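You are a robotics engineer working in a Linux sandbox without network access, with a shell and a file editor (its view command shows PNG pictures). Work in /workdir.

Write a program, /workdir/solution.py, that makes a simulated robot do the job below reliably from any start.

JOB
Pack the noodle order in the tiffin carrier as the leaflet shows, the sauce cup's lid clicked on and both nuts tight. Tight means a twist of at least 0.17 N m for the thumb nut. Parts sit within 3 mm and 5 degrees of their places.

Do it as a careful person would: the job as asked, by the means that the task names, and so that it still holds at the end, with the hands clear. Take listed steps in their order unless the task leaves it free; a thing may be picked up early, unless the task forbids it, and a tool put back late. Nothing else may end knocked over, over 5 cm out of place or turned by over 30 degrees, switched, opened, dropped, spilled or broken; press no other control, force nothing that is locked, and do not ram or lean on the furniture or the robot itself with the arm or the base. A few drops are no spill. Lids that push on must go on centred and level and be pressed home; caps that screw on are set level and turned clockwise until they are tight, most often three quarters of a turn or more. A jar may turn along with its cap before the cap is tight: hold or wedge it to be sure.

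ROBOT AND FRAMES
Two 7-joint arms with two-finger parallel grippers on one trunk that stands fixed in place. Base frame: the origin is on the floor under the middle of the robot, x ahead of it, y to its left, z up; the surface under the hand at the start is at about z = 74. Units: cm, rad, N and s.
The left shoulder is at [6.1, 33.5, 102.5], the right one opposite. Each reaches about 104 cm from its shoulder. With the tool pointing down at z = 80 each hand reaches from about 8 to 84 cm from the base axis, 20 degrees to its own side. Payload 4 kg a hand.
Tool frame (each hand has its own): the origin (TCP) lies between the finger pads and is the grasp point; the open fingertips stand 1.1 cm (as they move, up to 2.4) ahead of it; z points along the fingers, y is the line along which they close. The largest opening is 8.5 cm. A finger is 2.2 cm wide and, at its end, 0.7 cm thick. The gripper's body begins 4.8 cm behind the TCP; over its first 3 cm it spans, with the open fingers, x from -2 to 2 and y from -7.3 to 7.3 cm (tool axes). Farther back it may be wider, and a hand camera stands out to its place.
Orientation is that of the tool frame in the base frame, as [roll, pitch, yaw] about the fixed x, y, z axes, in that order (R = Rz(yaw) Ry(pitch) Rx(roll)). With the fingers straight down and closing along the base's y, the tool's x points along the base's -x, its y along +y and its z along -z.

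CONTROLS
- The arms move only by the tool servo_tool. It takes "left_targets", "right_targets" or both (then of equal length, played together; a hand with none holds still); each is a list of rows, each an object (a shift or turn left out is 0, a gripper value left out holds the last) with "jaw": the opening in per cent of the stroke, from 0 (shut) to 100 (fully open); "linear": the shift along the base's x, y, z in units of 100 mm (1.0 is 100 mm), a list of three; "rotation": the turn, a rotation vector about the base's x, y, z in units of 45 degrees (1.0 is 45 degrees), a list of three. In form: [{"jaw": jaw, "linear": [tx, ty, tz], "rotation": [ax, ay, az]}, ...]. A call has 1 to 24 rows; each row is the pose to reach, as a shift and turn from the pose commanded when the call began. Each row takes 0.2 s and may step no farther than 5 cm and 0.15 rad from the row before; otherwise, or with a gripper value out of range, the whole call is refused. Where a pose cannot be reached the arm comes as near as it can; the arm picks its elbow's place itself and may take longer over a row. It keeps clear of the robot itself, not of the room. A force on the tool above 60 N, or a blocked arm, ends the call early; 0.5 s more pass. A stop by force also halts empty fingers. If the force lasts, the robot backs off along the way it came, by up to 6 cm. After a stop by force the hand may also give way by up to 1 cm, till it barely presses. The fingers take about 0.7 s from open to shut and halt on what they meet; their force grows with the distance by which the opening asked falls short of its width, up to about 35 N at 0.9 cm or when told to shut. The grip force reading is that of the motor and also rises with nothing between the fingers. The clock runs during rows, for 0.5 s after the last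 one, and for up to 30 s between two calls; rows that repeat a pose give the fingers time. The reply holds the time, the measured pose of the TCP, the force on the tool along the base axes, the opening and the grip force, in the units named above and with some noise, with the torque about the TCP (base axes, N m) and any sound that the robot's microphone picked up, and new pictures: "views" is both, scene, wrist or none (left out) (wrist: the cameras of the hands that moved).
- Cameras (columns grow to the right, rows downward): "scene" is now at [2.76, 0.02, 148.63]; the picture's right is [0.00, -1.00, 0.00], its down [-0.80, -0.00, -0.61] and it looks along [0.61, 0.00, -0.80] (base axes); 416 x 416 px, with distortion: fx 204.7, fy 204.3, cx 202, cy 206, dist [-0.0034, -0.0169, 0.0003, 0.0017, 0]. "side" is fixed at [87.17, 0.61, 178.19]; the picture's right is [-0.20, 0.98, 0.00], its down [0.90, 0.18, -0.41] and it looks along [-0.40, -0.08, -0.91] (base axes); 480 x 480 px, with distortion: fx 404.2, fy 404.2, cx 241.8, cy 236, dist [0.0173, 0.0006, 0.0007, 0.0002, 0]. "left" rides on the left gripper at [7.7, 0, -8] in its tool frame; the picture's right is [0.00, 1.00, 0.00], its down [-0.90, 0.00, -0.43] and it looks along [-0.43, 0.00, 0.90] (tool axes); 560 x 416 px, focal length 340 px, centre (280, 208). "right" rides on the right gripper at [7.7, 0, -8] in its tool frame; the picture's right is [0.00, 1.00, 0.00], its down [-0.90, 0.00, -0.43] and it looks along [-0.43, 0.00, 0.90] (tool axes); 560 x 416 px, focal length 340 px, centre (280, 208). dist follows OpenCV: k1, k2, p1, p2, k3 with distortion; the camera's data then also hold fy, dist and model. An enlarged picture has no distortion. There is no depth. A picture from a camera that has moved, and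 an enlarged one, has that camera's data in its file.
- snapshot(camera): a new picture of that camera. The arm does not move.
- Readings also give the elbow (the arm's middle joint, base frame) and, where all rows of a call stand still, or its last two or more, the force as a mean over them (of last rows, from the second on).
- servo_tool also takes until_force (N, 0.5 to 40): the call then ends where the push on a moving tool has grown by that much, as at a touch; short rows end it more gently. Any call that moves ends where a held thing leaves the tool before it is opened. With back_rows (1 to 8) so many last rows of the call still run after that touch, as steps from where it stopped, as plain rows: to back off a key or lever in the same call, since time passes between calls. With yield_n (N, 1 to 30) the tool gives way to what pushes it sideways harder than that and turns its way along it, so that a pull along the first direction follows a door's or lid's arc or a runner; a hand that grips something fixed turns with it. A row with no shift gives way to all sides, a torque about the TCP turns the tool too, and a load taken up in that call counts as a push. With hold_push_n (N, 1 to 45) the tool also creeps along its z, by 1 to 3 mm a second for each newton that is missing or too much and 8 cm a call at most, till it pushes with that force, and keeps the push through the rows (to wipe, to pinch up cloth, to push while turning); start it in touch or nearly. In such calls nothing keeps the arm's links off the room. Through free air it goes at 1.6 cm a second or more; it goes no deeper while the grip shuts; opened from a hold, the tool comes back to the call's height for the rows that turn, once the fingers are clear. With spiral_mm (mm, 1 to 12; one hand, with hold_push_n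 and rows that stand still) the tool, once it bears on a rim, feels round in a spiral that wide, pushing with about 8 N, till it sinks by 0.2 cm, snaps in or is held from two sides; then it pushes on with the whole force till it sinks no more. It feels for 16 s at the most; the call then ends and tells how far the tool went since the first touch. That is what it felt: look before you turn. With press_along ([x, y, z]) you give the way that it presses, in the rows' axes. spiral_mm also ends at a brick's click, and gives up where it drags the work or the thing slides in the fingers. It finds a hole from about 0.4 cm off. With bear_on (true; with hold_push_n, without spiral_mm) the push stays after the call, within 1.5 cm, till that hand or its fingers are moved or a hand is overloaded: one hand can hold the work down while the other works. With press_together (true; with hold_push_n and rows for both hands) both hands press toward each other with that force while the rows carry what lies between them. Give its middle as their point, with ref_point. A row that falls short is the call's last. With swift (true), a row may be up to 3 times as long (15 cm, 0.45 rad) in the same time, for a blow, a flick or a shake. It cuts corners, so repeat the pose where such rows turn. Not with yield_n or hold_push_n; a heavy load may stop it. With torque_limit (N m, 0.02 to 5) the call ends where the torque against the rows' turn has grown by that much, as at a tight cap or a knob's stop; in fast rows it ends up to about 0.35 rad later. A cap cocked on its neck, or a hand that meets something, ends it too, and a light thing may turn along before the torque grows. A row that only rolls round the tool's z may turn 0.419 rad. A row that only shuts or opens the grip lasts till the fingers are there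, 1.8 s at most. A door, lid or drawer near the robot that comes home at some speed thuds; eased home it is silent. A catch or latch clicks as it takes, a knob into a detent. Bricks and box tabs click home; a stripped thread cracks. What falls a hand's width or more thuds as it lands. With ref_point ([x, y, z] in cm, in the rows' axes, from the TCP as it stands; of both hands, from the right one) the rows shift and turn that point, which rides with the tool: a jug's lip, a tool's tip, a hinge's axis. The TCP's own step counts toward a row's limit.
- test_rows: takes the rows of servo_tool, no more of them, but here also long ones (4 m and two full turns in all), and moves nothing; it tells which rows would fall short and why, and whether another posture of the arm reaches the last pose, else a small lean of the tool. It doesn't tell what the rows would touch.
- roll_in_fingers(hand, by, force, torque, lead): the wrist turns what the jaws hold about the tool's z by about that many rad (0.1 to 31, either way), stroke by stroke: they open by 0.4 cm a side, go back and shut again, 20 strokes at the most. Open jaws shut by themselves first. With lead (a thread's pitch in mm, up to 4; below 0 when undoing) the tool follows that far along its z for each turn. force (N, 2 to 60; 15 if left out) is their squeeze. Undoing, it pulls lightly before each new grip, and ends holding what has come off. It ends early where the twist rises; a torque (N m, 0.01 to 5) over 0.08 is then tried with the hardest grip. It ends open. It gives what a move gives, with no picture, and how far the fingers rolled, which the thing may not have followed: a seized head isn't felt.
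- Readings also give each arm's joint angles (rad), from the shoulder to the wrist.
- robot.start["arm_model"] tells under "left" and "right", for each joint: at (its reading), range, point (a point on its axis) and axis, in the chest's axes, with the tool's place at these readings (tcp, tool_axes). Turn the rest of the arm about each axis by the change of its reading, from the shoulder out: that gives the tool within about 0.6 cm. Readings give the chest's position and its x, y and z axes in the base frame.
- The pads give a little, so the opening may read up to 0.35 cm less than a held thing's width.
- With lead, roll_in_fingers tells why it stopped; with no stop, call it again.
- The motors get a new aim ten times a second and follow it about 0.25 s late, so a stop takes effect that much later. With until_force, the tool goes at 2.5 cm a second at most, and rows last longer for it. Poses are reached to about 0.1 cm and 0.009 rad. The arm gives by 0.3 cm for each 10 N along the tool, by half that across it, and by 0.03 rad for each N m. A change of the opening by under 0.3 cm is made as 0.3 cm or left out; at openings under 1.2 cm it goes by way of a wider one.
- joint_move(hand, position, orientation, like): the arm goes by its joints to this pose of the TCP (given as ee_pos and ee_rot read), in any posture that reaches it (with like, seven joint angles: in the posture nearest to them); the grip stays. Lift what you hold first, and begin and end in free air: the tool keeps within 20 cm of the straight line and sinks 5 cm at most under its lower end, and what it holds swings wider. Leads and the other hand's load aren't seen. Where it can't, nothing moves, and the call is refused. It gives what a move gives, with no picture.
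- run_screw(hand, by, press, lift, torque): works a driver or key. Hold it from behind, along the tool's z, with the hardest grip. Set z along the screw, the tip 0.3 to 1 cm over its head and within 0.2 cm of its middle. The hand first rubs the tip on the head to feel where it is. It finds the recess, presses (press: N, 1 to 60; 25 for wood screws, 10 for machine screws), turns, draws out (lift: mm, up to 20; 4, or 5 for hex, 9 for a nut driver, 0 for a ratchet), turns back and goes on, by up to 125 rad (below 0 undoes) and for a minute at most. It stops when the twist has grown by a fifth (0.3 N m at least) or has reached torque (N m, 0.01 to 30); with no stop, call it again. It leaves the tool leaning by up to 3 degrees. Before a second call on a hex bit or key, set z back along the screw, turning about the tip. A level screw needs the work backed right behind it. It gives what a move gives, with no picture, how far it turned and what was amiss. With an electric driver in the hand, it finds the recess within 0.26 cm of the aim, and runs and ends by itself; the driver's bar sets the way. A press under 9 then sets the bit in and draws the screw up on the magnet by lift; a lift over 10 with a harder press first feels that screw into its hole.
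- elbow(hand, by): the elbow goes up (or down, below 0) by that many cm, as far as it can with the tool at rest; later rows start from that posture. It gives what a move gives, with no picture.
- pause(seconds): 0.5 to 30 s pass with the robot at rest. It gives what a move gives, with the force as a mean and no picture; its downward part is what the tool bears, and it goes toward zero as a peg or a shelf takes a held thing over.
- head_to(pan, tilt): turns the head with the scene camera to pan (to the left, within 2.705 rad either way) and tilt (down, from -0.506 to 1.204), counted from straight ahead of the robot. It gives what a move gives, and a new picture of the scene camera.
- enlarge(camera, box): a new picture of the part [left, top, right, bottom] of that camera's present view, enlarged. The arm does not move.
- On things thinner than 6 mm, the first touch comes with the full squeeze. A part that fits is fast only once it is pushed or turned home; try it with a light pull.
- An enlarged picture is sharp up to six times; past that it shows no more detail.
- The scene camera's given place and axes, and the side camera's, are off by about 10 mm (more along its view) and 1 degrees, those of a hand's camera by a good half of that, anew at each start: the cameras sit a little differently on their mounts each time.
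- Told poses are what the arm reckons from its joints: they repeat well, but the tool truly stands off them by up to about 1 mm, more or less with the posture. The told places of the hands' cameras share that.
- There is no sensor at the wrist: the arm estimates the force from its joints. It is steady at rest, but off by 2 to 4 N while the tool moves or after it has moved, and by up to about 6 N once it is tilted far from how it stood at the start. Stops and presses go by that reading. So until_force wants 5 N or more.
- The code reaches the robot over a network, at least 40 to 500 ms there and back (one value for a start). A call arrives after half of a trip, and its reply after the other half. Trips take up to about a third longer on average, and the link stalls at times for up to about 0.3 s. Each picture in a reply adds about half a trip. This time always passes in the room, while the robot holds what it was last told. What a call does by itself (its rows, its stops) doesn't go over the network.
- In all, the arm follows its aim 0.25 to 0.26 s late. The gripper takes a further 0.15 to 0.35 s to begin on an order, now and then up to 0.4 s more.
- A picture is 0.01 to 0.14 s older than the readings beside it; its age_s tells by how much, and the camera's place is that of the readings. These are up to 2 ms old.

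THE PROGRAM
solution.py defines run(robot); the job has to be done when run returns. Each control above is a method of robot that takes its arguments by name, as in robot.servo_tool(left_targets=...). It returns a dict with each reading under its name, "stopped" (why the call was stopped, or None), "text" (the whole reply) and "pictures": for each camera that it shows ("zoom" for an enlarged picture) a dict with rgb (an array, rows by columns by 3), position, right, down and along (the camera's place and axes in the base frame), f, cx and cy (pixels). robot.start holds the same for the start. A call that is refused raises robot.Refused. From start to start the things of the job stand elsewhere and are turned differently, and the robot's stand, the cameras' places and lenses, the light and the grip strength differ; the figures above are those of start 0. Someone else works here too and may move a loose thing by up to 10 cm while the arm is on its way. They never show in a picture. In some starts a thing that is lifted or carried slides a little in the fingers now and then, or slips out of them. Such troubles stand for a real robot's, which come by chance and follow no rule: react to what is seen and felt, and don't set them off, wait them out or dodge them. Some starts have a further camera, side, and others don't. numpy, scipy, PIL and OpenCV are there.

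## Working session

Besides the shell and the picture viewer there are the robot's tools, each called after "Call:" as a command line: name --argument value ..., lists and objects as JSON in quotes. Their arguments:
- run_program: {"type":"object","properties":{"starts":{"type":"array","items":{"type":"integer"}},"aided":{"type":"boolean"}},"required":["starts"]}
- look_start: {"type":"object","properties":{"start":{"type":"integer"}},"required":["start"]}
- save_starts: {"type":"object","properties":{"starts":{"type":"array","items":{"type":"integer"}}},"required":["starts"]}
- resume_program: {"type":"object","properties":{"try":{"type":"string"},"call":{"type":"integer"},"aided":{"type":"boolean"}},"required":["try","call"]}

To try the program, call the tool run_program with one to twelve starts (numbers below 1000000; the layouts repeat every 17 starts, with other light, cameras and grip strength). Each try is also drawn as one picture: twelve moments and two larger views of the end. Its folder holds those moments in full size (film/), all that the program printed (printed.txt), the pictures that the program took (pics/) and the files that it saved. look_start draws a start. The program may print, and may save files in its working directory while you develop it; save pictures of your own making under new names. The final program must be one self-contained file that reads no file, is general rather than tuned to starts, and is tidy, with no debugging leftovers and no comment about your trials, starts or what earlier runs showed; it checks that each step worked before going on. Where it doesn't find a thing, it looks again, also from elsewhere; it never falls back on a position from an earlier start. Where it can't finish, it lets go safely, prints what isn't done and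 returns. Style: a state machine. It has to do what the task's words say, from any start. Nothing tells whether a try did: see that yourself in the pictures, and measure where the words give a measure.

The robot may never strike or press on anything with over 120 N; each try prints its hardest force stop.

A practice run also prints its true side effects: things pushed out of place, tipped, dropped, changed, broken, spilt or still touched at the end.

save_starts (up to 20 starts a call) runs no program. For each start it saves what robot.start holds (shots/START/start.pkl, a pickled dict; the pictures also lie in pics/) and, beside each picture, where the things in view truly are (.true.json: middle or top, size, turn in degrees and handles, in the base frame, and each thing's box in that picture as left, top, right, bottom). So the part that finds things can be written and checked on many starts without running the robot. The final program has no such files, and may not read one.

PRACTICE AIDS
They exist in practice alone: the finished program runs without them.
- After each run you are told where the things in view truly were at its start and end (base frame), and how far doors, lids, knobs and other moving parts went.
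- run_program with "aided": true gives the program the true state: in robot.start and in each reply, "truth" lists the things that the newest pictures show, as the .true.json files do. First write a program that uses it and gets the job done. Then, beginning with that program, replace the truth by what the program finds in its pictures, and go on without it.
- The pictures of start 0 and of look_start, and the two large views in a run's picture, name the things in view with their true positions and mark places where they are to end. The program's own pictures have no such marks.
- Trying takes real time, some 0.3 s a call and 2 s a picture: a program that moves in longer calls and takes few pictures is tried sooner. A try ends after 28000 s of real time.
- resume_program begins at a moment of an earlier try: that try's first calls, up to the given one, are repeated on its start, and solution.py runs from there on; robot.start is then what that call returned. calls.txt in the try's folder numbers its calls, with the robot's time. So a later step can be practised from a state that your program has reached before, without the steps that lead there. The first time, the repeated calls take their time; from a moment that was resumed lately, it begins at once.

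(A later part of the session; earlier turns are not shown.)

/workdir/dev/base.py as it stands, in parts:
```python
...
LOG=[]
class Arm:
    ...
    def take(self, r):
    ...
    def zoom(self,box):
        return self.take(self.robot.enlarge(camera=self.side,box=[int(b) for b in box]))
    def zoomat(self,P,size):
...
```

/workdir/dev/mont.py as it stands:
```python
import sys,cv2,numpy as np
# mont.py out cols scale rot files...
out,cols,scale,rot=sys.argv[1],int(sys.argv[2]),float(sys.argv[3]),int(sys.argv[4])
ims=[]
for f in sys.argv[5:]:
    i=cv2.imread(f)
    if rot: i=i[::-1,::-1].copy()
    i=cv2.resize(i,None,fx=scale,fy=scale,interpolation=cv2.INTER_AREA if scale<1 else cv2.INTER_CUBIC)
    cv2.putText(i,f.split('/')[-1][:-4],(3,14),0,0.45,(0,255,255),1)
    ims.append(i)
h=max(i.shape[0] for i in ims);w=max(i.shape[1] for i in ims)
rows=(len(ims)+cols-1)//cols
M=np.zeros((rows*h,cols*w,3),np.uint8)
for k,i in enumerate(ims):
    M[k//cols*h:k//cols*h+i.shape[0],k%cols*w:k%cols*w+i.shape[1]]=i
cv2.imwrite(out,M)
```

```bash
cd /workdir; python3 - <<'E'
for f in ('dev/base.py','solution.py'):
    s=open(f).read()
    s=s.replace("        return self.take(self.robot.enlarge(camera=self.side,box=[int(b) for b in box]))","        r=self.robot.enlarge(camera=self.side,box=[int(b) for b in box]); r['arm']=(self.side,self.p.copy(),self.R.copy(),self.opening); LOG.append(r); return r")
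    open(f,'w').write(s)
E
```

```text
(no output)
```

Call:
run_program --starts '[0]'

```text
start 0: the program ran to its end; ended at 144 s after 75 calls; force stops 0; side effects: none; picture: runs/008_start0/film.png
truly, at the start (base frame, cm): tiffin frame middle [63.9, -1.0, 83.6], turned -5.0 degrees; green tin middle [43.7, 23.7, 76.6], turned 50.0 degrees; yellow tin middle [64.1, -21.3, 76.6], turned -123.0 degrees; red tin middle [64.7, 21.4, 76.6], turned -98.0 degrees; meatball skewer middle [48.7, -4.6, 76.0], turned -5.0 degrees; noodle nest middle [41.9, -14.6, 75.9], turned 68.0 degrees; chilli sauce cup middle [48.4, -38.0, 75.4], turned -62.0 degrees; tiffin lid middle [46.7, -26.6, 75.2], turned 168.0 degrees; carrying handle middle [56.7, 38.2, 77.5], turned -167.0 degrees; cup lid middle [68.6, -40.5, 74.5], turned -67.0 degrees; thumb nut middle [40.1, -41.5, 74.7], turned 150.0 degrees; thumb nut middle [50.9, -45.3, 74.7], turned -58.0 degrees; serving board middle [44.0, -3.0, 74.4], turned -90.0 degrees; handle board middle [28.7, -69.3, 81.3], turned -90.0 degrees
truly, at the end (base frame, cm): tiffin frame middle [63.9, -1.0, 83.6], turned -5.0 degrees; green tin middle [43.7, 23.7, 76.6], turned 50.0 degrees; yellow tin middle [64.1, -21.3, 76.6], turned -123.0 degrees; red tin middle [64.7, 21.4, 76.6], turned -98.0 degrees; meatball skewer middle [48.7, -4.6, 76.0], turned -5.0 degrees; noodle nest middle [41.9, -14.6, 75.9], turned 68.0 degrees; chilli sauce cup middle [48.4, -38.0, 75.4], turned -62.0 degrees; tiffin lid middle [46.7, -26.6, 75.2], turned 168.0 degrees; carrying handle middle [56.7, 38.2, 77.5], turned -167.0 degrees; cup lid middle [68.6, -40.5, 74.5], turned -67.0 degrees; thumb nut middle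 [40.1, -41.5, 74.7], turned 150.0 degrees; thumb nut middle [50.9, -45.3, 74.7], turned -58.0 degrees; serving board middle [44.0, -3.0, 74.4], turned -90.0 degrees; noodle tray middle [57.0, 66.5, 74.9], turned -90.0 degrees; handle board middle [28.7, -69.3, 81.3], turned -90.0 degrees; tomato sauce bottle middle [13.0, -61.3, 81.0], turned -90.0 degrees
.33 0.26 1.34] op 8.52  
  75.4 l [52.   -3.05 98.05] err [ 0.   -0.05  0.05] 0.005 q [ 0.44  0.76 -0.52  1.02  0.35  1.43  1.92] el [ 32.4   21.41 133.11] F [-0.72  1.15  0.62] op 8.52  
  82.8 l [60.03 -0.98 97.95] err [ 0.03  0.02 -0.05] 0.005 q [ 0.59  0.88  0.07  0.71 -0.05  1.55 -0.54] el [ 33.31  15.61 129.4 ] F [0.4 1.5 0. ] op 8.52  
  87.1 l [57.97  6.   98.07] err [-0.03  0.    0.07] 0.012 q [ 0.64  0.72  0.35  1.05 -0.24  1.41 -1.72] el [ 28.72  16.89 134.12] F [ 1.35  1.61 -0.94] op 8.52  
  91.6 l [ 45.04  20.06 104.  ] err [0.04 0.06 0.  ] 0.008 q [0.33 0.25 0.01 1.58 0.   1.3  0.03] el [ 16.21  30.11 143.2 ] F [ 0.1  0.4 -0.5] op 8.52  
  94.5 l [ 39.98  45.02 104.02] err [-0.02  0.02  0.02] 0.007 q [-0.26  0.14  0.1   1.73 -0.02  1.27  1.94] el [ 11.5   34.99 144.21] F [0.9 0.9 0.1] op 8.52  
  97.6 r [ 44.98 -29.97  99.96] err [-0.02  0.03 -0.04] 0.009 q [ 0.82  0.33  0.99  1.75 -0.29  1.21 -1.85] el [ 16.29 -23.13 142.11] F [-1.69 -0.8   1.08] op 8.52  
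  99.9 r jaw 100 8.52 0.1 F [-1.94 -1.16  1.13]  
 104.2 r jaw 50 4.25 0.1 F [-1.94 -1.16  1.13]  
 108.0 r jaw 20 1.73 0.1 F [-1.9  -1.14  1.09]  
 112.0 r jaw 100 8.52 0.1 F [-1.94 -1.11  1.1 ]  
 113.8 r [ 44.15 -35.56  94.07] err [ 0.06 -0.04 -0.01] 0.002 q [ 0.64  0.39  0.95  1.9  -0.37  1.04 -1.62] el [ 19.81 -23.78 141.19] F [-1.57  0.54  1.63] op 8.52  
 117.7 r [ 48.35 -33.83  90.05] err [-0.    0.03 -0.02] 0.009 q [ 0.4   0.48  0.6   1.82 -0.32  0.95 -0.72] el [ 24.39 -25.91 139.59] F [-1.8   0.09  1.44] op 8.52  
 121.7 r [ 51.95 -31.06  94.1 ] err [ 0.04 -0.06  0.02] 0.008 q [ 0.27  0.47  0.35  1.63 -0.18  1.09  0.13] el [ 24.59 -28.4  139.99] F [-2.05 -0.58  0.78] op 8.52  
 125.5 r [ 49.29 -26.42  94.11] err [-0.02  0.06  0.03] 0.006 q [ 0.21  0.41  0.08  1.7  -0.04  1.03  0.93] el [ 22.4  -30.09 141.09] F [-1.62 -1.24  1.04] op 8.52  
 129.0 r [ 45.21 -27.04  92.06] err [-0.03 -0.04 -0.01] 0.004 q [ 0.04  0.36 -0.14  1.86  0.06  0.93  1.71] el [ 20.8 -32.9 141.9] F [-0.42  0.66  0.99] op 8.52  
 132.7 r [ 51.65 -22.42  89.59] err [0.03 0.06 0.  ] 0.007 q [0.46 0.71 0.17 1.39 0.12 1.31 0.69] el [ 30.81 -21.18 134.31] F [-1.75 -0.74  0.8 ] op 8.52  
 138.0 r [ 57.02 -38.04  93.13] err [-0.02 -0.04  0.06] 0.006 q [ 0.11  0.9   0.59  0.99 -0.41  1.74 -0.64] el [ 38.89 -29.89 128.5 ] F [-1.33  0.53  1.31] op 8.52  
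 142.1 r [ 40.58 -31.3   89.12] err [-0.01 -0.02 -0.04] 0.004 q [ 1.25  0.36  1.25  2.36 -0.4   0.4  -1.81] el [ 11.81 -18.81 141.7 ] F [-1.51 -0.6   0.96] op 8.52
```

```bash
ls /workdir/runs/008_start0 /workdir/runs/008_start0/pics | grep -v json | tr '\n' ' '
```

```text
/workdir/runs/008_start0: calls.txt film film.png log.pkl pics printed.txt solution.py  /workdir/runs/008_start0/pics: 000_left.png 000_right.png 000_scene.png 000_side.png 002_left.png 003_left.png 005_zoom.png 006_zoom.png 007_left.png 008_zoom.png 009_zoom.png 011_left.png 012_zoom.png 013_zoom.png 016_left.png 017_zoom.png 018_left.png 020_zoom.png 021_left.png 022_zoom.png 023_left.png 025_zoom.png 026_left.png 027_zoom.png 028_left.png 030_zoom.png 031_left.png 033_zoom.png 034_left.png 035_zoom.png 038_left.png 039_zoom.png 040_left.png 042_zoom.png 043_left.png 045_zoom.png 048_left.png 049_zoom.png 050_left.png 052_zoom.png 055_left.png 056_zoom.png 057_left.png 059_zoom.png 063_right.png 064_right.png 066_zoom.png 067_zoom.png 068_right.png 069_zoom.png 070_zoom.png 072_right.png 073_zoom.png 074_zoom.png 077_right.png 078_zoom.png 079_right.png 080_zoom.png 082_right.png 083_zoom.png 084_right.png 086_zoom.png 087_right.png 088_zoom.png 089_right.png 091_zoom.png 092_right.png 093_zoom.png 094_right.png 096_zoom.png 097_zoom.png 
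```

```bash
cd /workdir; head -32 runs/008_start0/printed.txt | cut -c1-190; cd runs/008_start0/pics; python3 ../../../dev/mont.py /workdir/pics/m.png 3 1 0 003_left.png 005_zoom.png 006_zoom.png 007_left.png 008_zoom.png 009_zoom.png 011_left.png 012_zoom.png 013_zoom.png 048_left.png 050_left.png 097_zoom.png
```

```text
   1.6 r [ 44.97 -49.97 104.03] err [-0.03  0.03  0.03] 0.005 q [ 0.39  0.47  1.24  1.56 -0.45  1.43 -2.26] el [ 24.51 -26.5  139.71] F [-0.9  0.   0.9] op 8.52  
   3.2 l [ 42.02   7.99 102.05] err [ 0.02 -0.01  0.05] 0.003 q [ 0.3   0.37 -0.44  1.52  0.16  1.28  2.39] el [ 20.52  29.2  141.81] F [0.29 0.93 0.28] op 8.52  
   5.6 l jaw 100 8.52 0.1 F [0.23 1.32 0.82]  
   9.7 l jaw 50 4.32 0.1 F [0.21 1.34 0.82]  
  13.8 l jaw 20 1.73 0.1 F [0.21 1.4  0.82]  
  17.7 l jaw 100 8.52 0.1 F [0.21 1.41 0.83]  
  20.0 l [39.86 23.72 94.08] err [-0.06  0.02  0.01] 0.003 q [-0.06  0.26 -0.39  1.96  0.12  0.95  2.75] el [ 16.41  34.19 143.21] F [-0.3   2.33  0.74] op 8.52  
  23.9 l [41.86 20.41 94.  ] err [ 0.05 -0.02 -0.07] 0.008 q [ 0.17  0.3  -0.21  1.87  0.07  0.97  1.68] el [ 18.4  31.4 142.7] F [1.14 1.88 1.55] op 8.52  
  27.8 l [45.05 21.27 92.08] err [-0.06  0.02  0.02] 0.007 q [ 0.33  0.38  0.06  1.83 -0.02  0.94  0.78] el [ 20.8   28.39 141.59] F [-0.26  0.74  0.34] op 8.52  
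  31.7 l [47.51 23.72 94.06] err [ 0.03  0.02 -0.01] 0.004 q [ 0.43  0.39  0.29  1.75 -0.13  1.02 -0.09] el [ 20.8   26.8  141.38] F [ 1.65  1.66 -0.62] op 8.52  
  35.6 l [45.63 26.97 94.12] err [ 0.04 -0.    0.05] 0.003 q [ 0.57  0.36  0.56  1.83 -0.22  1.01 -0.96] el [ 18.99  25.5  141.81] F [0.92 1.93 0.24] op 8.52  
  38.3 l [47.4  30.18 90.23] err [-0.03  0.02 -0.02] 0.006 q [ 0.16  0.58  0.45  1.68 -0.51  1.25 -0.55] el [ 28.99  29.89 137.6 ] F [1.64 1.82 0.55] op 8.52  
  43.6 l [52.34 18.14 93.58] err [ 0.04 -0.02 -0.06] 0.006 q [ 0.29  0.79 -0.    1.09 -0.02  1.63  0.72] el [ 34.81  24.92 132.09] F [-0.03  1.24  0.26] op 8.52  
  48.5 l [39.95 26.33 89.36] err [-0.07 -0.01  0.03] 0.006 q [-0.8   0.36 -0.88  2.24 -0.05  0.48  2.64] el [ 15.59  43.98 142.  ] F [ 0.18 -0.1   0.36] op 8.52  
  51.0 l [ 50.02  29.99 100.02] err [ 0.02 -0.01  0.02] 0.003 q [-0.38  0.43 -0.66  1.55  0.27  1.25  2.3 ] el [ 21.9   40.09 140.8 ] F [1.2 1.1 0.5] op 8.52  
  53.3 l [54.56 34.49 94.07] err [-0.01 -0.02 -0.  ] 0.007 q [-0.33  0.56 -0.48  1.51  0.28  1.14  1.89] el [ 26.89  40.69 138.2 ] F [-0.27  0.9   1.33] op 8.52  
  56.8 l [57.83 35.08 92.06] err [ 0.   -0.02 -0.01] 0.003 q [-0.19  0.62 -0.24  1.43  0.16  1.11  1.14] el [ 29.79  38.1  136.8 ] F [-1.32  1.68  0.83] op 8.52  
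  62.5 l [58.84 41.97 94.08] err [0.01 0.08 0.01] 0.007 q [ 0.01  0.63  0.32  1.34 -0.2   1.21 -0.72] el [ 31.    33.4  136.39] F [-0.33  1.19  0.39] op 8.52  
  67.6 l [ 45.06  29.96 104.03] err [ 0.06 -0.04  0.03] 0.010 q [-0.05  0.21 -0.16  1.64  0.04  1.28  0.93] el [ 14.8  34.  143.6] F [-0.5  0.8 -0.4] op 8.52  
  71.3 l [59.93 -7.98 97.94] err [-0.07  0.02 -0.06] 0.008 q [ 0.62  1.1  -0.26  0.26  0.23  1.8   0.88] el [ 36.8   11.9  121.92] F [0.33 0.26 1.34] op 8.52  
  75.4 l [52.   -3.05 98.05] err [ 0.   -0.05  0.05] 0.005 q [ 0.44  0.76 -0.52  1.02  0.35  1.43  1.92] el [ 32.4   21.41 133.11] F [-0.72  1.15  0.62] op 8.52  
  82.8 l [60.03 -0.98 97.95] err [ 0.03  0.02 -0.05] 0.005 q [ 0.59  0.88  0.07  0.71 -0.05  1.55 -0.54] el [ 33.31  15.61 129.4 ] F [0.4 1.5 0. ] op 8.52  
  87.1 l [57.97  6.   98.07] err [-0.03  0.    0.07] 0.012 q [ 0.64  0.72  0.35  1.05 -0.24  1.41 -1.72] el [ 28.72  16.89 134.12] F [ 1.35  1.61 -0.94] op 8.52  
  91.6 l [ 45.04  20.06 104.  ] err [0.04 0.06 0.  ] 0.008 q [0.33 0.25 0.01 1.58 0.   1.3  0.03] el [ 16.21  30.11 143.2 ] F [ 0.1  0.4 -0.5] op 8.52  
  94.5 l [ 39.98  45.02 104.02] err [-0.02  0.02  0.02] 0.007 q [-0.26  0.14  0.1   1.73 -0.02  1.27  1.94] el [ 11.5   34.99 144.21] F [0.9 0.9 0.1] op 8.52  
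  97.6 r [ 44.98 -29.97  99.96] err [-0.02  0.03 -0.04] 0.009 q [ 0.82  0.33  0.99  1.75 -0.29  1.21 -1.85] el [ 16.29 -23.13 142.11] F [-1.69 -0.8   1.08] op 8.52  
  99.9 r jaw 100 8.52 0.1 F [-1.94 -1.16  1.13]  
 104.2 r jaw 50 4.25 0.1 F [-1.94 -1.16  1.13]  
 108.0 r jaw 20 1.73 0.1 F [-1.9  -1.14  1.09]  
 112.0 r jaw 100 8.52 0.1 F [-1.94 -1.11  1.1 ]  
 113.8 r [ 44.15 -35.56  94.07] err [ 0.06 -0.04 -0.01] 0.002 q [ 0.64  0.39  0.95  1.9  -0.37  1.04 -1.62] el [ 19.81 -23.78 141.19] F [-1.57  0.54  1.63] op 8.52  
 117.7 r [ 48.35 -33.83  90.05] err [-0.    0.03 -0.02] 0.009 q [ 0.4   0.48  0.6   1.82 -0.32  0.95 -0.72] el [ 24.39 -25.91 139.59] F [-1.8   0.09  1.44] op 8.52  
```

View /workdir/pics/m.png

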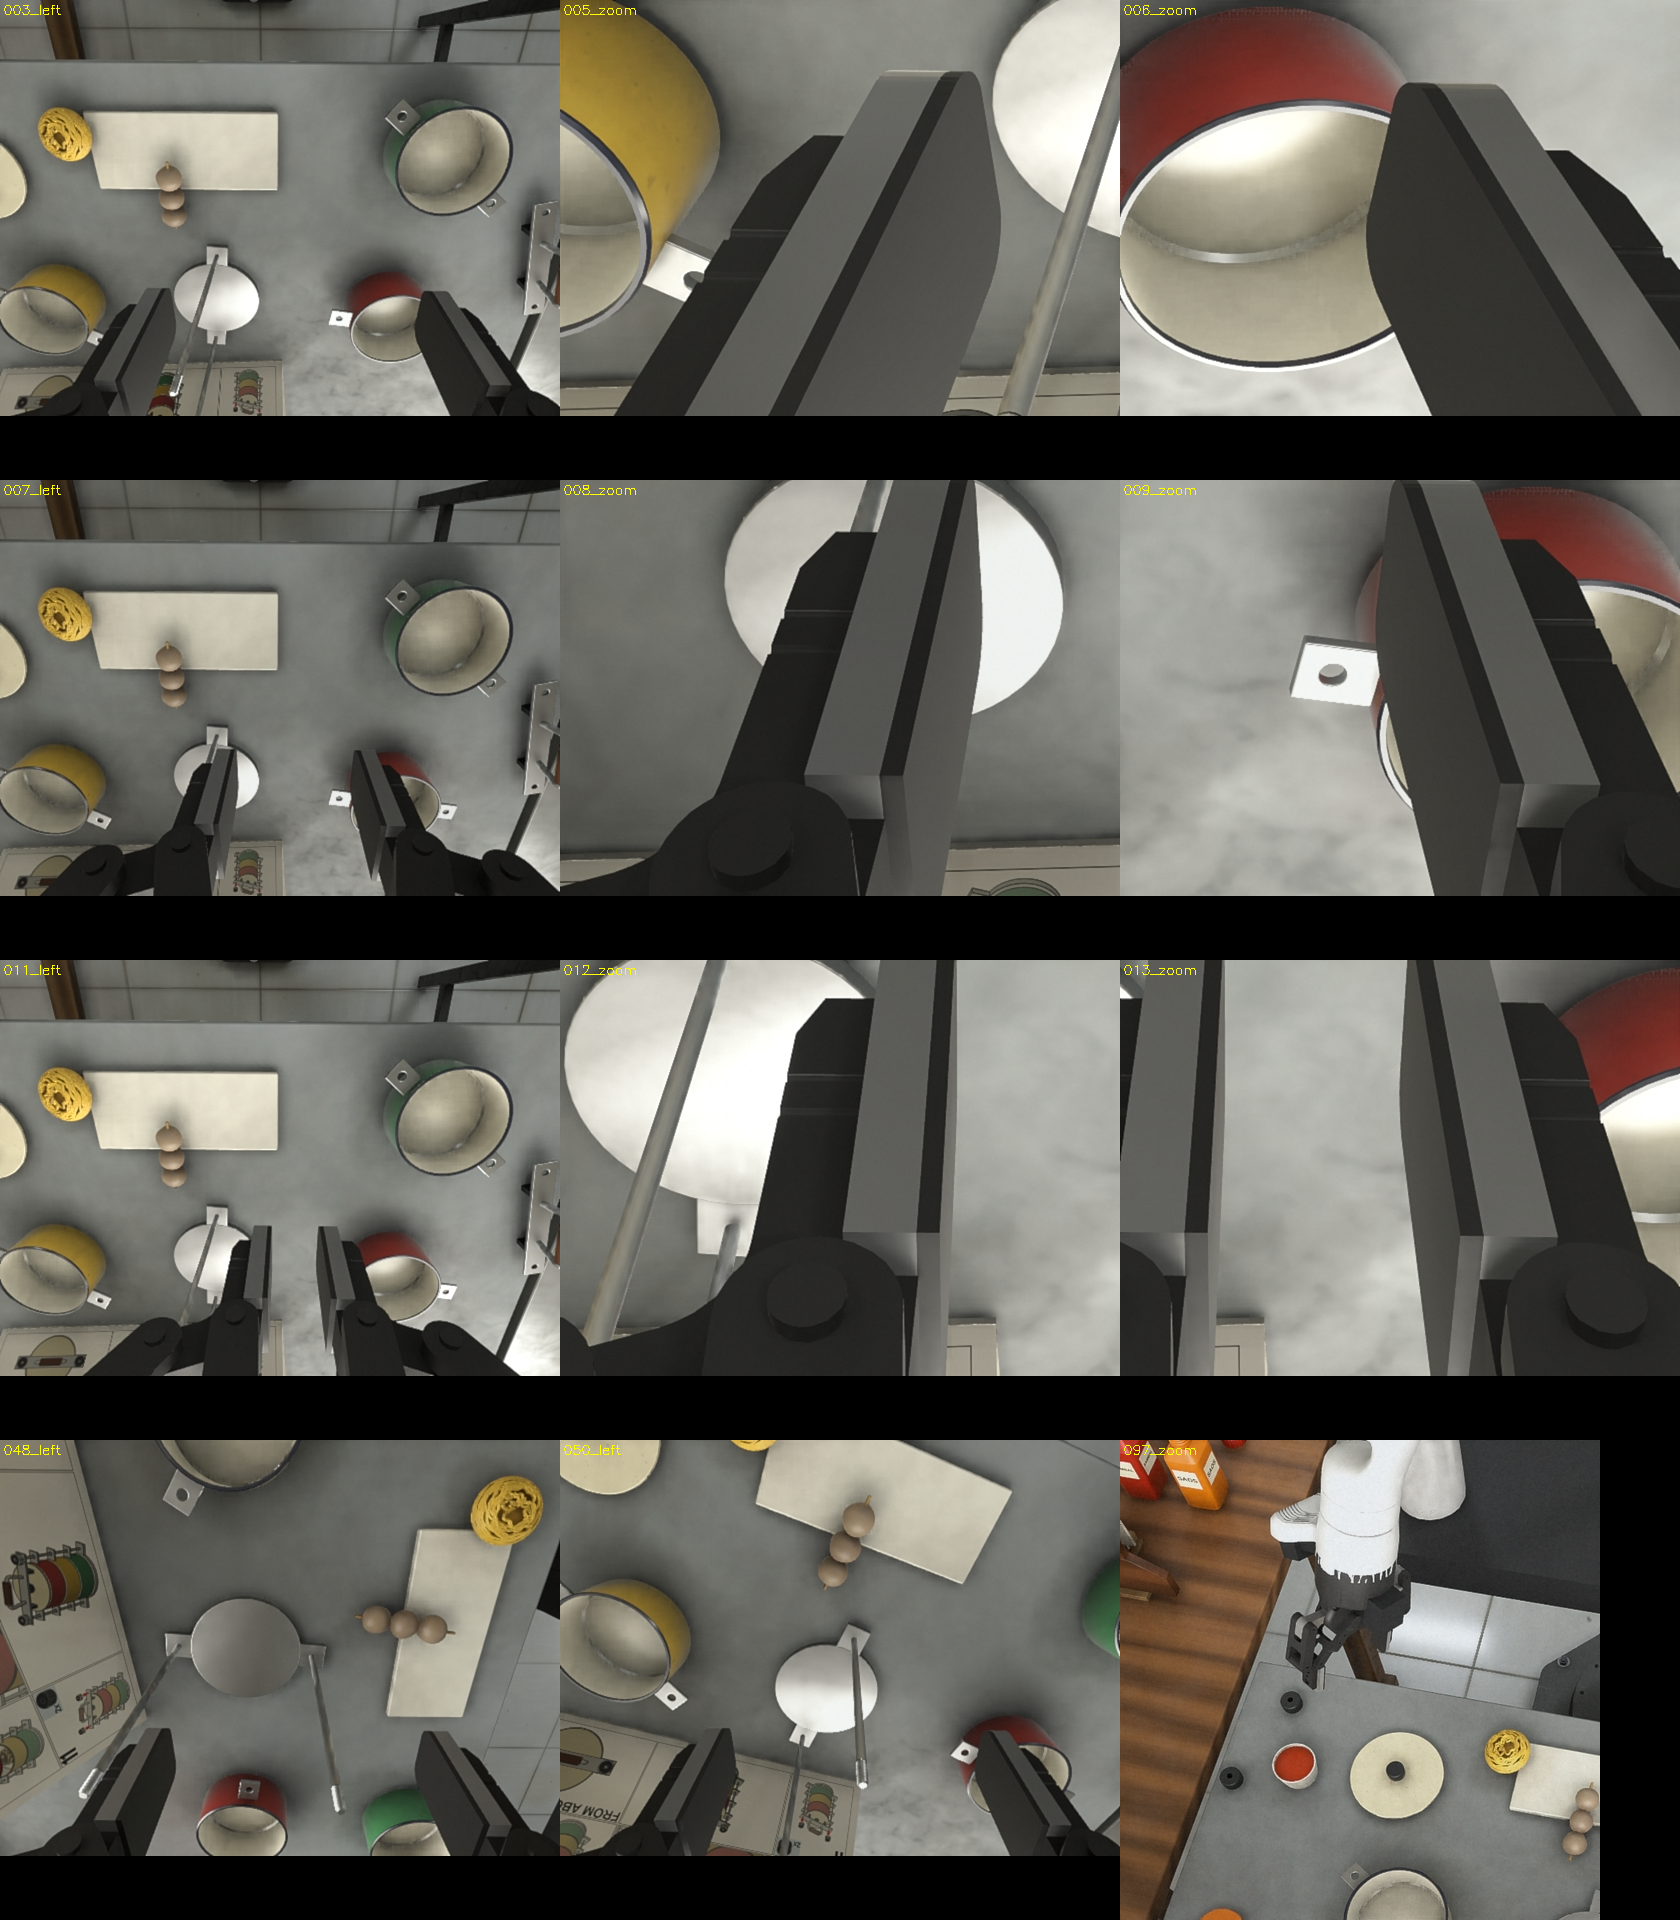

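```bash
cd /workdir/runs/008_start0/pics; python3 ../../../dev/mont.py /workdir/pics/m.png 3 1 0 017_zoom.png 020_zoom.png 022_zoom.png 025_zoom.png 030_zoom.png 035_zoom.png 039_zoom.png 042_zoom.png 045_zoom.png 049_zoom.png 056_zoom.png 083_zoom.png
```

```text
(no output)
```

View /workdir/pics/m.png

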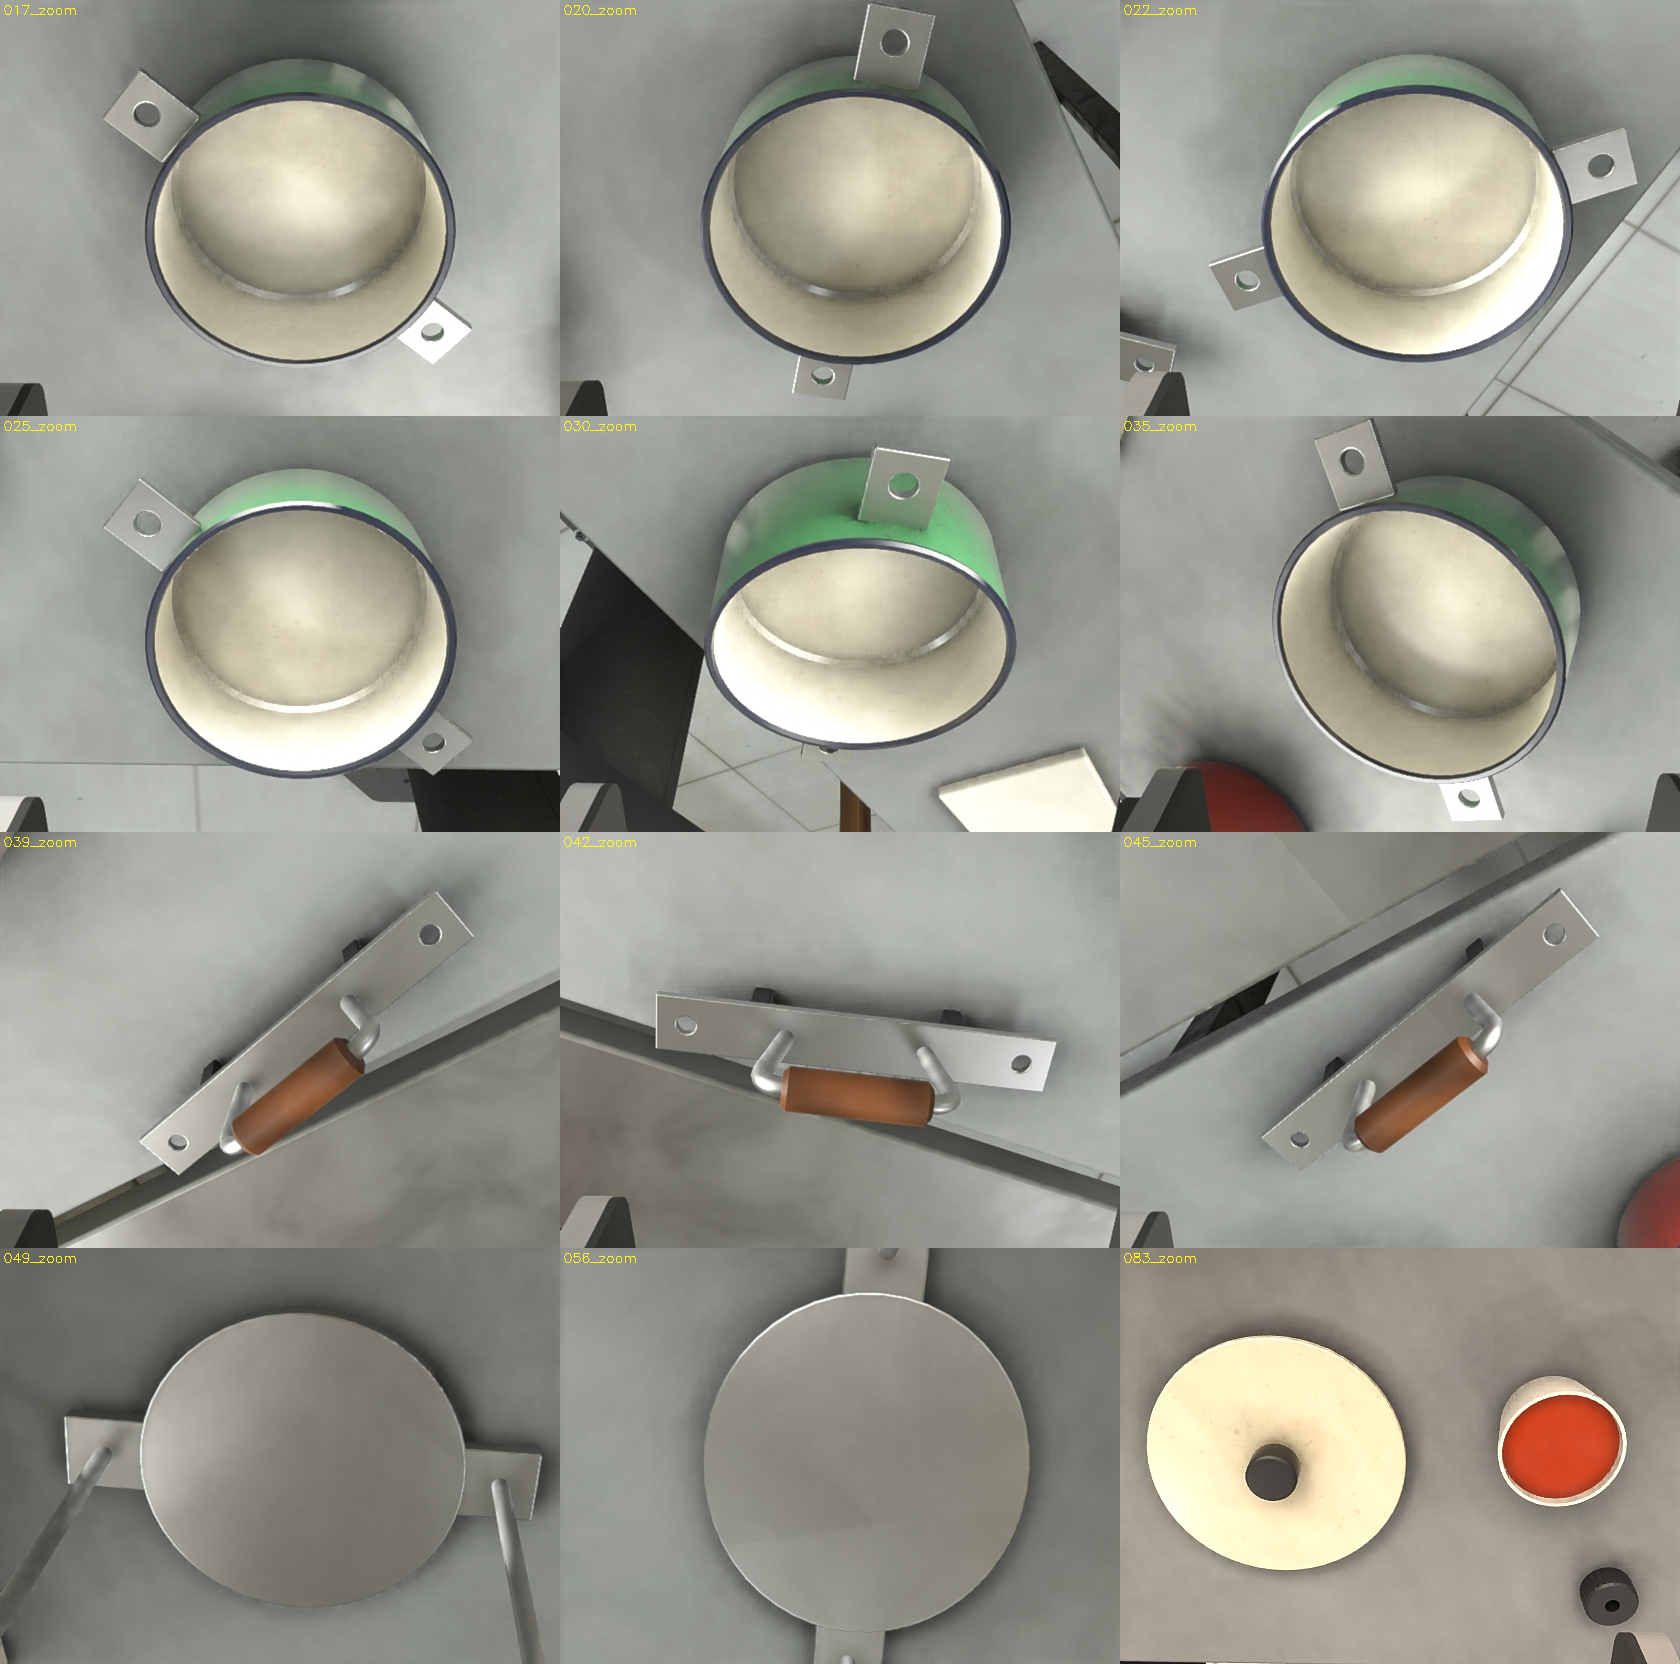

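```bash
cd /workdir; cat > dev/off.py <<'E'
# offline geometry fit
import pickle,math,sys,numpy as np,cv2
from scipy.spatial.transform import Rotation as Rot
from scipy.optimize import least_squares
np.set_printoptions(precision=3,suppress=True,linewidth=160)
def unit(v): return v/np.linalg.norm(v,axis=-1,keepdims=True)
def rz(a): return Rot.from_rotvec([0,0,a]).as_matrix()
class View:
    def __init__(s,pic,side=None):
        s.rgb=pic['rgb'];s.side=side
        A=np.array([pic['right'],pic['down'],pic['along']]);u,_,vt=np.linalg.svd(A);s.A0=u@vt
        s.C0=np.array(pic['position'],float);s.f=pic['f'];s.c=np.array([pic['cx'],pic['cy']],float)
        s.img=cv2.GaussianBlur(np.log(s.rgb.astype(np.float32)+25),(0,0),0.7)
        s.fix(np.zeros(6))
    def fix(s,e):
        s.C=s.C0+s.A0.T@e[:3];s.A=Rot.from_rotvec(e[3:6]).as_matrix()@s.A0
        s.k=1+(e[6] if len(e)>6 else 0)
    def project(s,P):
        q=(P-s.C)@s.A.T
        return s.c+s.k*s.f*q[:,:2]/q[:,2:]
def circle(c,r,n=48,rho=0,pol=0,a0=0,a1=2*math.pi):
    a=np.linspace(a0,a1,n,endpoint=False)+(a1-a0)/n/2
    P=np.array(c)+r*np.c_[np.cos(a),np.sin(a),0*a];T=np.c_[-np.sin(a),np.cos(a),0*a]
    return np.c_[P,T,np.full(n,rho),np.full(n,pol)]
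def seg(a,b,n=8,rho=0,pol=0):
    a=np.array(a,float);b=np.array(b,float);t=(np.arange(n)[:,None]+.5)/n
    return np.c_[a+t*(b-a),np.tile(unit(b-a),(n,1)),np.full(n,rho),np.full(n,pol)]
def place(E,R,t,v):
    P=E[:,:3]@R.T+t;T=E[:,3:6]@R.T
    N=unit(np.cross(P-v.C,T))   # outward for ccw circles seen from above
    P=P+E[:,6:7]*N
    uv=v.project(P);n=unit(v.project(P+.01*N)-uv);tt=unit(v.project(P+.01*T)-uv)
    n=unit(n-(n*tt).sum(1,keepdims=True)*tt)
    return uv,n
def measure(v,uv,n,pol,rng):
    s=np.arange(-rng-1,rng+1.01,.5);t=np.c_[-n[:,1],n[:,0]];prof=0
    for k in (-1.5,0,1.5):
        X=uv[:,None]+k*t[:,None]+s[None,:,None]*n[:,None]-OFFS
        prof=prof+cv2.remap(v.img,X[...,0].astype(np.float32),X[...,1].astype(np.float32),cv2.INTER_LINEAR,borderMode=cv2.BORDER_REPLICATE)/3
    g=prof[:,2:]-prof[:,:-2];s=s[1:-1];m=np.linalg.norm(g,axis=2)
    m=np.where(pol[:,None]*g.sum(2)<0,0,m)
    pk=(m[:,1:-1]>=m[:,:-2])&(m[:,1:-1]>m[:,2:])
    sc=np.where(pk,m[:,1:-1],0)*np.exp(-.5*(s[1:-1]/(rng*.7))**2)
    i=sc.argmax(1)+1;r=np.arange(len(i));a,b,c=m[r,i-1],m[r,i],m[r,i+1]
    d=s[i]+.5*.5*(a-c)/np.minimum(a-2*b+c,-1e-6)
    h,w=v.rgb.shape[:2]
    ok=(sc.max(1)>0.015)&(uv[:,0]>4)&(uv[:,1]>4)&(uv[:,0]<w-4)&(uv[:,1]<h-4)
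    return d,b,ok
OFFS=0.5
def load(path):
    out=[]
    for r in pickle.load(open(path,'rb')):
        for c,p in r['pictures'].items():
            if c=='zoom' and 'arm' in r: v=View(p,r['arm'][0]);v.zoom=True;v.tool=r['arm'][1:3];v.opening=r['arm'][3]
            elif c in('left','right'): v=View(p,c);v.zoom=False;v.opening=r[c+'_opening'];v.tool=(np.array(r[c+'_ee_pos']),Rot.from_euler('xyz',r[c+'_ee_rot']).as_matrix())
            else: continue
            out.append(v)
    return out
def solve(G,free,jobs,ranges,verbose=True):
    # jobs: (view, fn(G,view)->(E,R,t))
    for rng in ranges:
        M=[]
        for v,fn in jobs:
            v.fix(np.array([G[v.side[0]+str(i)] for i in range(7)]))
            E,R,t=fn(G,v);uv,n=place(E,R,t,v);d,m,ok=measure(v,uv,n,E[:,7],rng*(v.f/600)**.7+1)
            M.append((uv+d[:,None]*n,n,ok,np.minimum(m/.08,1)))
        def res(x):
            g=dict(G);g.update(zip(free,x));o=[]
            for (v,fn),(q,n,ok,w) in zip(jobs,M):
                v.fix(np.array([g[v.side[0]+str(i)] for i in range(7)]))
                E,R,t=fn(g,v);uv,_=place(E,R,t,v);o.append((((uv-q)*n).sum(1)*w)[ok])
            return np.concatenate(o+[0.01*(x-x0)])
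        x0=np.array([G[k] for k in free],float)
        r=least_squares(res,x0,loss='cauchy',f_scale=max(.5,rng/5),max_nfev=8)
        G.update(zip(free,r.x))
        if verbose: print(rng,len(r.fun),'med',np.median(abs(r.fun)).round(3))
    return G
def draw(G,jobs,out,cols=3,sc=1):
    ims={}
    for v,fn in jobs:
        v.fix(np.array([G[v.side[0]+str(i)] for i in range(7)]))
        im=ims.setdefault(id(v),cv2.resize(v.rgb[...,::-1].copy(),None,fx=sc,fy=sc,interpolation=cv2.INTER_CUBIC))
        E,R,t=fn(G,v);uv,n=place(E,R,t,v)
        for p in uv:
            if abs(p).max()<2000: cv2.circle(im,tuple(((p*sc-.5)*16).astype(int)),12,(255,0,255),-1,cv2.LINE_AA,4)
    ims=list(ims.values())
    while len(ims)%cols: ims.append(ims[0]*0)
    cv2.imwrite(out,np.vstack([np.hstack(ims[i:i+cols]) for i in range(0,len(ims),cols)]))
E
cat > dev/g1.py <<'E'
from off import *
V=load('../runs/008_start0/log.pkl')
for i,v in enumerate(V): print(i,v.side,v.zoom,v.tool[0],v.opening,round(v.f),end=' ; ')
G={h+str(i):0. for h in 'lr' for i in range(7)}
G.update(tx=43.7,ty=23.7,ta=math.radians(50),rimR=5.25,rimZ=5.05,rho=.15,holeX=6.7,holeR=.42,earZ=4.3,earX=7.9,earW=1.2)
def tin(G,v):
    E=[circle([0,0,G['rimZ']],G['rimR'],90,-G['rho'],-1),circle([0,0,G['rimZ']],G['rimR'],60,G['rho'],0)]
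    for s in (1,-1):
        z=G['earZ'];X=s*G['earX'];w=G['earW']
        E+=[circle([s*G['holeX'],0,z],G['holeR'],16),seg([X,-w,z],[X,w,z]),seg([s*6,w,z],[X,w,z]),seg([s*6,-w,z],[X,-w,z])]
    return np.vstack(E),rz(G['ta']),np.array([G['tx'],G['ty'],74])
def rim(G,v):
    E,R,t=tin(G,v);return E[:90],R,t
vs=[v for v in V[10:26] if v.zoom]
cam=['l%d'%i for i in range(6)]
solve(G,cam+['tx','ty'],[(v,rim) for v in vs],[30,20,12,6,3])
print({k:round(x,4) for k,x in G.items()})
solve(G,['ta','earZ','holeX','earX','earW'],[(v,tin) for v in vs],[10,6,3])
solve(G,cam+['tx','ty','ta','earZ','holeX','earX','earW','holeR','rimR','rho','rimZ'],[(v,tin) for v in vs],[3,2,1.5,1.5])
print({k:round(float(x),4) for k,x in G.items()})
draw(G,[(v,tin) for v in vs[:6]],'../pics/m.png')
pickle.dump(G,open('G.pkl','wb'))
E
cd dev; python3 g1.py
```

```text
0 right False [ 56.45 -44.64 100.11] 8.52 340 ; 1 left False [ 44.9    9.96 105.88] 8.52 340 ; 2 right False [ 56.45 -44.64 100.11] 8.52 340 ; 3 left False [ 44.9    9.96 105.88] 8.52 340 ; 4 left False [ 42.02   7.99 102.05] 8.52 340 ; 5 left False [ 42.03   7.99 102.04] 8.52 340 ; 6 left True [ 42.03   7.99 102.04] 8.52 1360 ; 7 left True [ 42.03   7.99 102.04] 8.52 1360 ; 8 left False [ 42.03   7.99 102.04] 4.32 340 ; 9 left True [ 42.03   7.99 102.04] 4.32 1360 ; 10 left True [ 42.03   7.99 102.04] 4.32 1360 ; 11 left False [ 42.03   7.99 102.04] 1.73 340 ; 12 left True [ 42.03   7.99 102.04] 1.73 1360 ; 13 left True [ 42.03   7.99 102.04] 1.73 1360 ; 14 left False [39.86 23.72 94.08] 8.52 340 ; 15 left True [39.86 23.72 94.08] 8.52 741 ; 16 left False [41.86 20.41 94.  ] 8.52 340 ; 17 left True [41.86 20.41 94.  ] 8.52 738 ; 18 left False [45.05 21.27 92.08] 8.52 340 ; 19 left True [45.05 21.27 92.08] 8.52 677 ; 20 left False [47.51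 23.72 94.06] 8.52 340 ; 21 left True [47.51 23.72 94.06] 8.52 741 ; 22 left False [45.63 26.97 94.12] 8.52 340 ; 23 left True [45.63 26.97 94.12] 8.52 741 ; 24 left False [47.4  30.18 90.23] 8.52 340 ; 25 left True [47.4  30.18 90.23] 8.52 677 ; 26 left False [52.34 18.14 93.58] 8.52 340 ; 27 left True [52.34 18.14 93.58] 8.52 799 ; 28 left False [39.95 26.33 89.36] 8.52 340 ; 29 left True [39.95 26.33 89.36] 8.52 618 ; 30 left False [54.56 34.49 94.07] 8.52 340 ; 31 left True [54.56 34.49 94.07] 8.52 722 ; 32 left False [57.83 35.08 92.06] 8.52 340 ; 33 left True [57.83 35.08 92.06] 8.52 664 ; 34 left False [58.84 41.97 94.08] 8.52 340 ; 35 left True [58.84 41.97 94.08] 8.52 722 ; 36 left False [59.93 -7.98 97.94] 8.52 340 ; 37 left True [59.93 -7.98 97.94] 8.52 1013 ; 38 left False [52.   -3.05 98.05] 8.52 340 ; 39 left True [52.   -3.05 98.05] 8.52 1082 ; 40 left False [60.03 -0.98 97.95] 8.52 340 ; 41 left True [60.03 -0.98 97.95] 8.52 882 ; 42 left False [57.97  6.   98.07] 8.52 340 ; 43 left True [57.97  6.   98.07] 8.52 1004 ; 44 right False [ 44.98 -29.97  99.96] 8.52 340 ; 45 right False [ 44.98 -29.99  99.96] 8.52 340 ; 46 right True [ 44.98 -29.99  99.96] 8.52 1360 ; 47 right True [ 44.98 -29.99  99.96] 8.52 1360 ; 48 right False [ 44.98 -29.99  99.96] 4.25 340 ; 49 right True [ 44.98 -29.99  99.96] 4.25 1360 ; 50 right True [ 44.98 -29.99  99.96] 4.25 1360 ; 51 right False [ 44.98 -29.99  99.96] 1.73 340 ; 52 right True [ 44.98 -29.99  99.96] 1.73 1360 ; 53 right True [ 44.98 -29.99  99.96] 1.73 1360 ; 54 right False [ 44.15 -35.56  94.07] 8.52 340 ; 55 right True [ 44.15 -35.56  94.07] 8.52 733 ; 56 right False [ 48.35 -33.83  90.05] 8.52 340 ; 57 right True [ 48.35 -33.83  90.05] 8.52 624 ; 58 right False [ 51.95 -31.06  94.1 ] 8.52 340 ; 59 right True [ 51.95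 -31.06  94.1 ] 8.52 733 ; 60 right False [ 49.29 -26.42  94.11] 8.52 340 ; 61 right True [ 49.29 -26.42  94.11] 8.52 735 ; 62 right False [ 45.21 -27.04  92.06] 8.52 340 ; 63 right True [ 45.21 -27.04  92.06] 8.52 680 ; 64 right False [ 51.65 -22.42  89.59] 8.52 340 ; 65 right True [ 51.65 -22.42  89.59] 8.52 680 ; 66 right False [ 57.02 -38.04  93.13] 8.52 340 ; 67 right True [ 57.02 -38.04  93.13] 8.52 790 ; 68 right False [ 40.58 -31.3   89.12] 8.52 340 ; 69 right True [ 40.58 -31.3   89.12] 8.52 623 ; 30 548 med 8.976
20 548 med 3.954
12 548 med 1.787
6 548 med 0.973
3 548 med 0.44
{'l0': np.float64(-0.0184), 'l1': np.float64(-0.0906), 'l2': np.float64(-0.2675), 'l3': np.float64(-0.0177), 'l4': np.float64(0.0238), 'l5': np.float64(-0.0231), 'l6': 0.0, 'r0': 0.0, 'r1': 0.0, 'r2': 0.0, 'r3': 0.0, 'r4': 0.0, 'r5': 0.0, 'r6': 0.0, 'tx': np.float64(43.7545), 'ty': np.float64(23.8087), 'ta': 0.8727, 'rimR': 5.25, 'rimZ': 5.05, 'rho': 0.15, 'holeX': 6.7, 'holeR': 0.42, 'earZ': 4.3, 'earX': 7.9, 'earW': 1.2}
10 1360 med 0.676
6 1376 med 0.557
3 1375 med 0.505
3 1387 med 0.335
2 1385 med 0.308
1.5 1383 med 0.299
1.5 1383 med 0.297
{'l0': -0.2721, 'l1': -0.4684, 'l2': -0.6266, 'l3': -0.0035, 'l4': 0.0143, 'l5': -0.0018, 'l6': 0.0, 'r0': 0.0, 'r1': 0.0, 'r2': 0.0, 'r3': 0.0, 'r4': 0.0, 'r5': 0.0, 'r6': 0.0, 'tx': 43.7613, 'ty': 23.8187, 'ta': 0.8642, 'rimR': 5.3395, 'rimZ': 5.0655, 'rho': 0.1473, 'holeX': 6.8747, 'holeR': 0.4276, 'earZ': 4.1763, 'earX': 7.9794, 'earW': 1.1097}
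```

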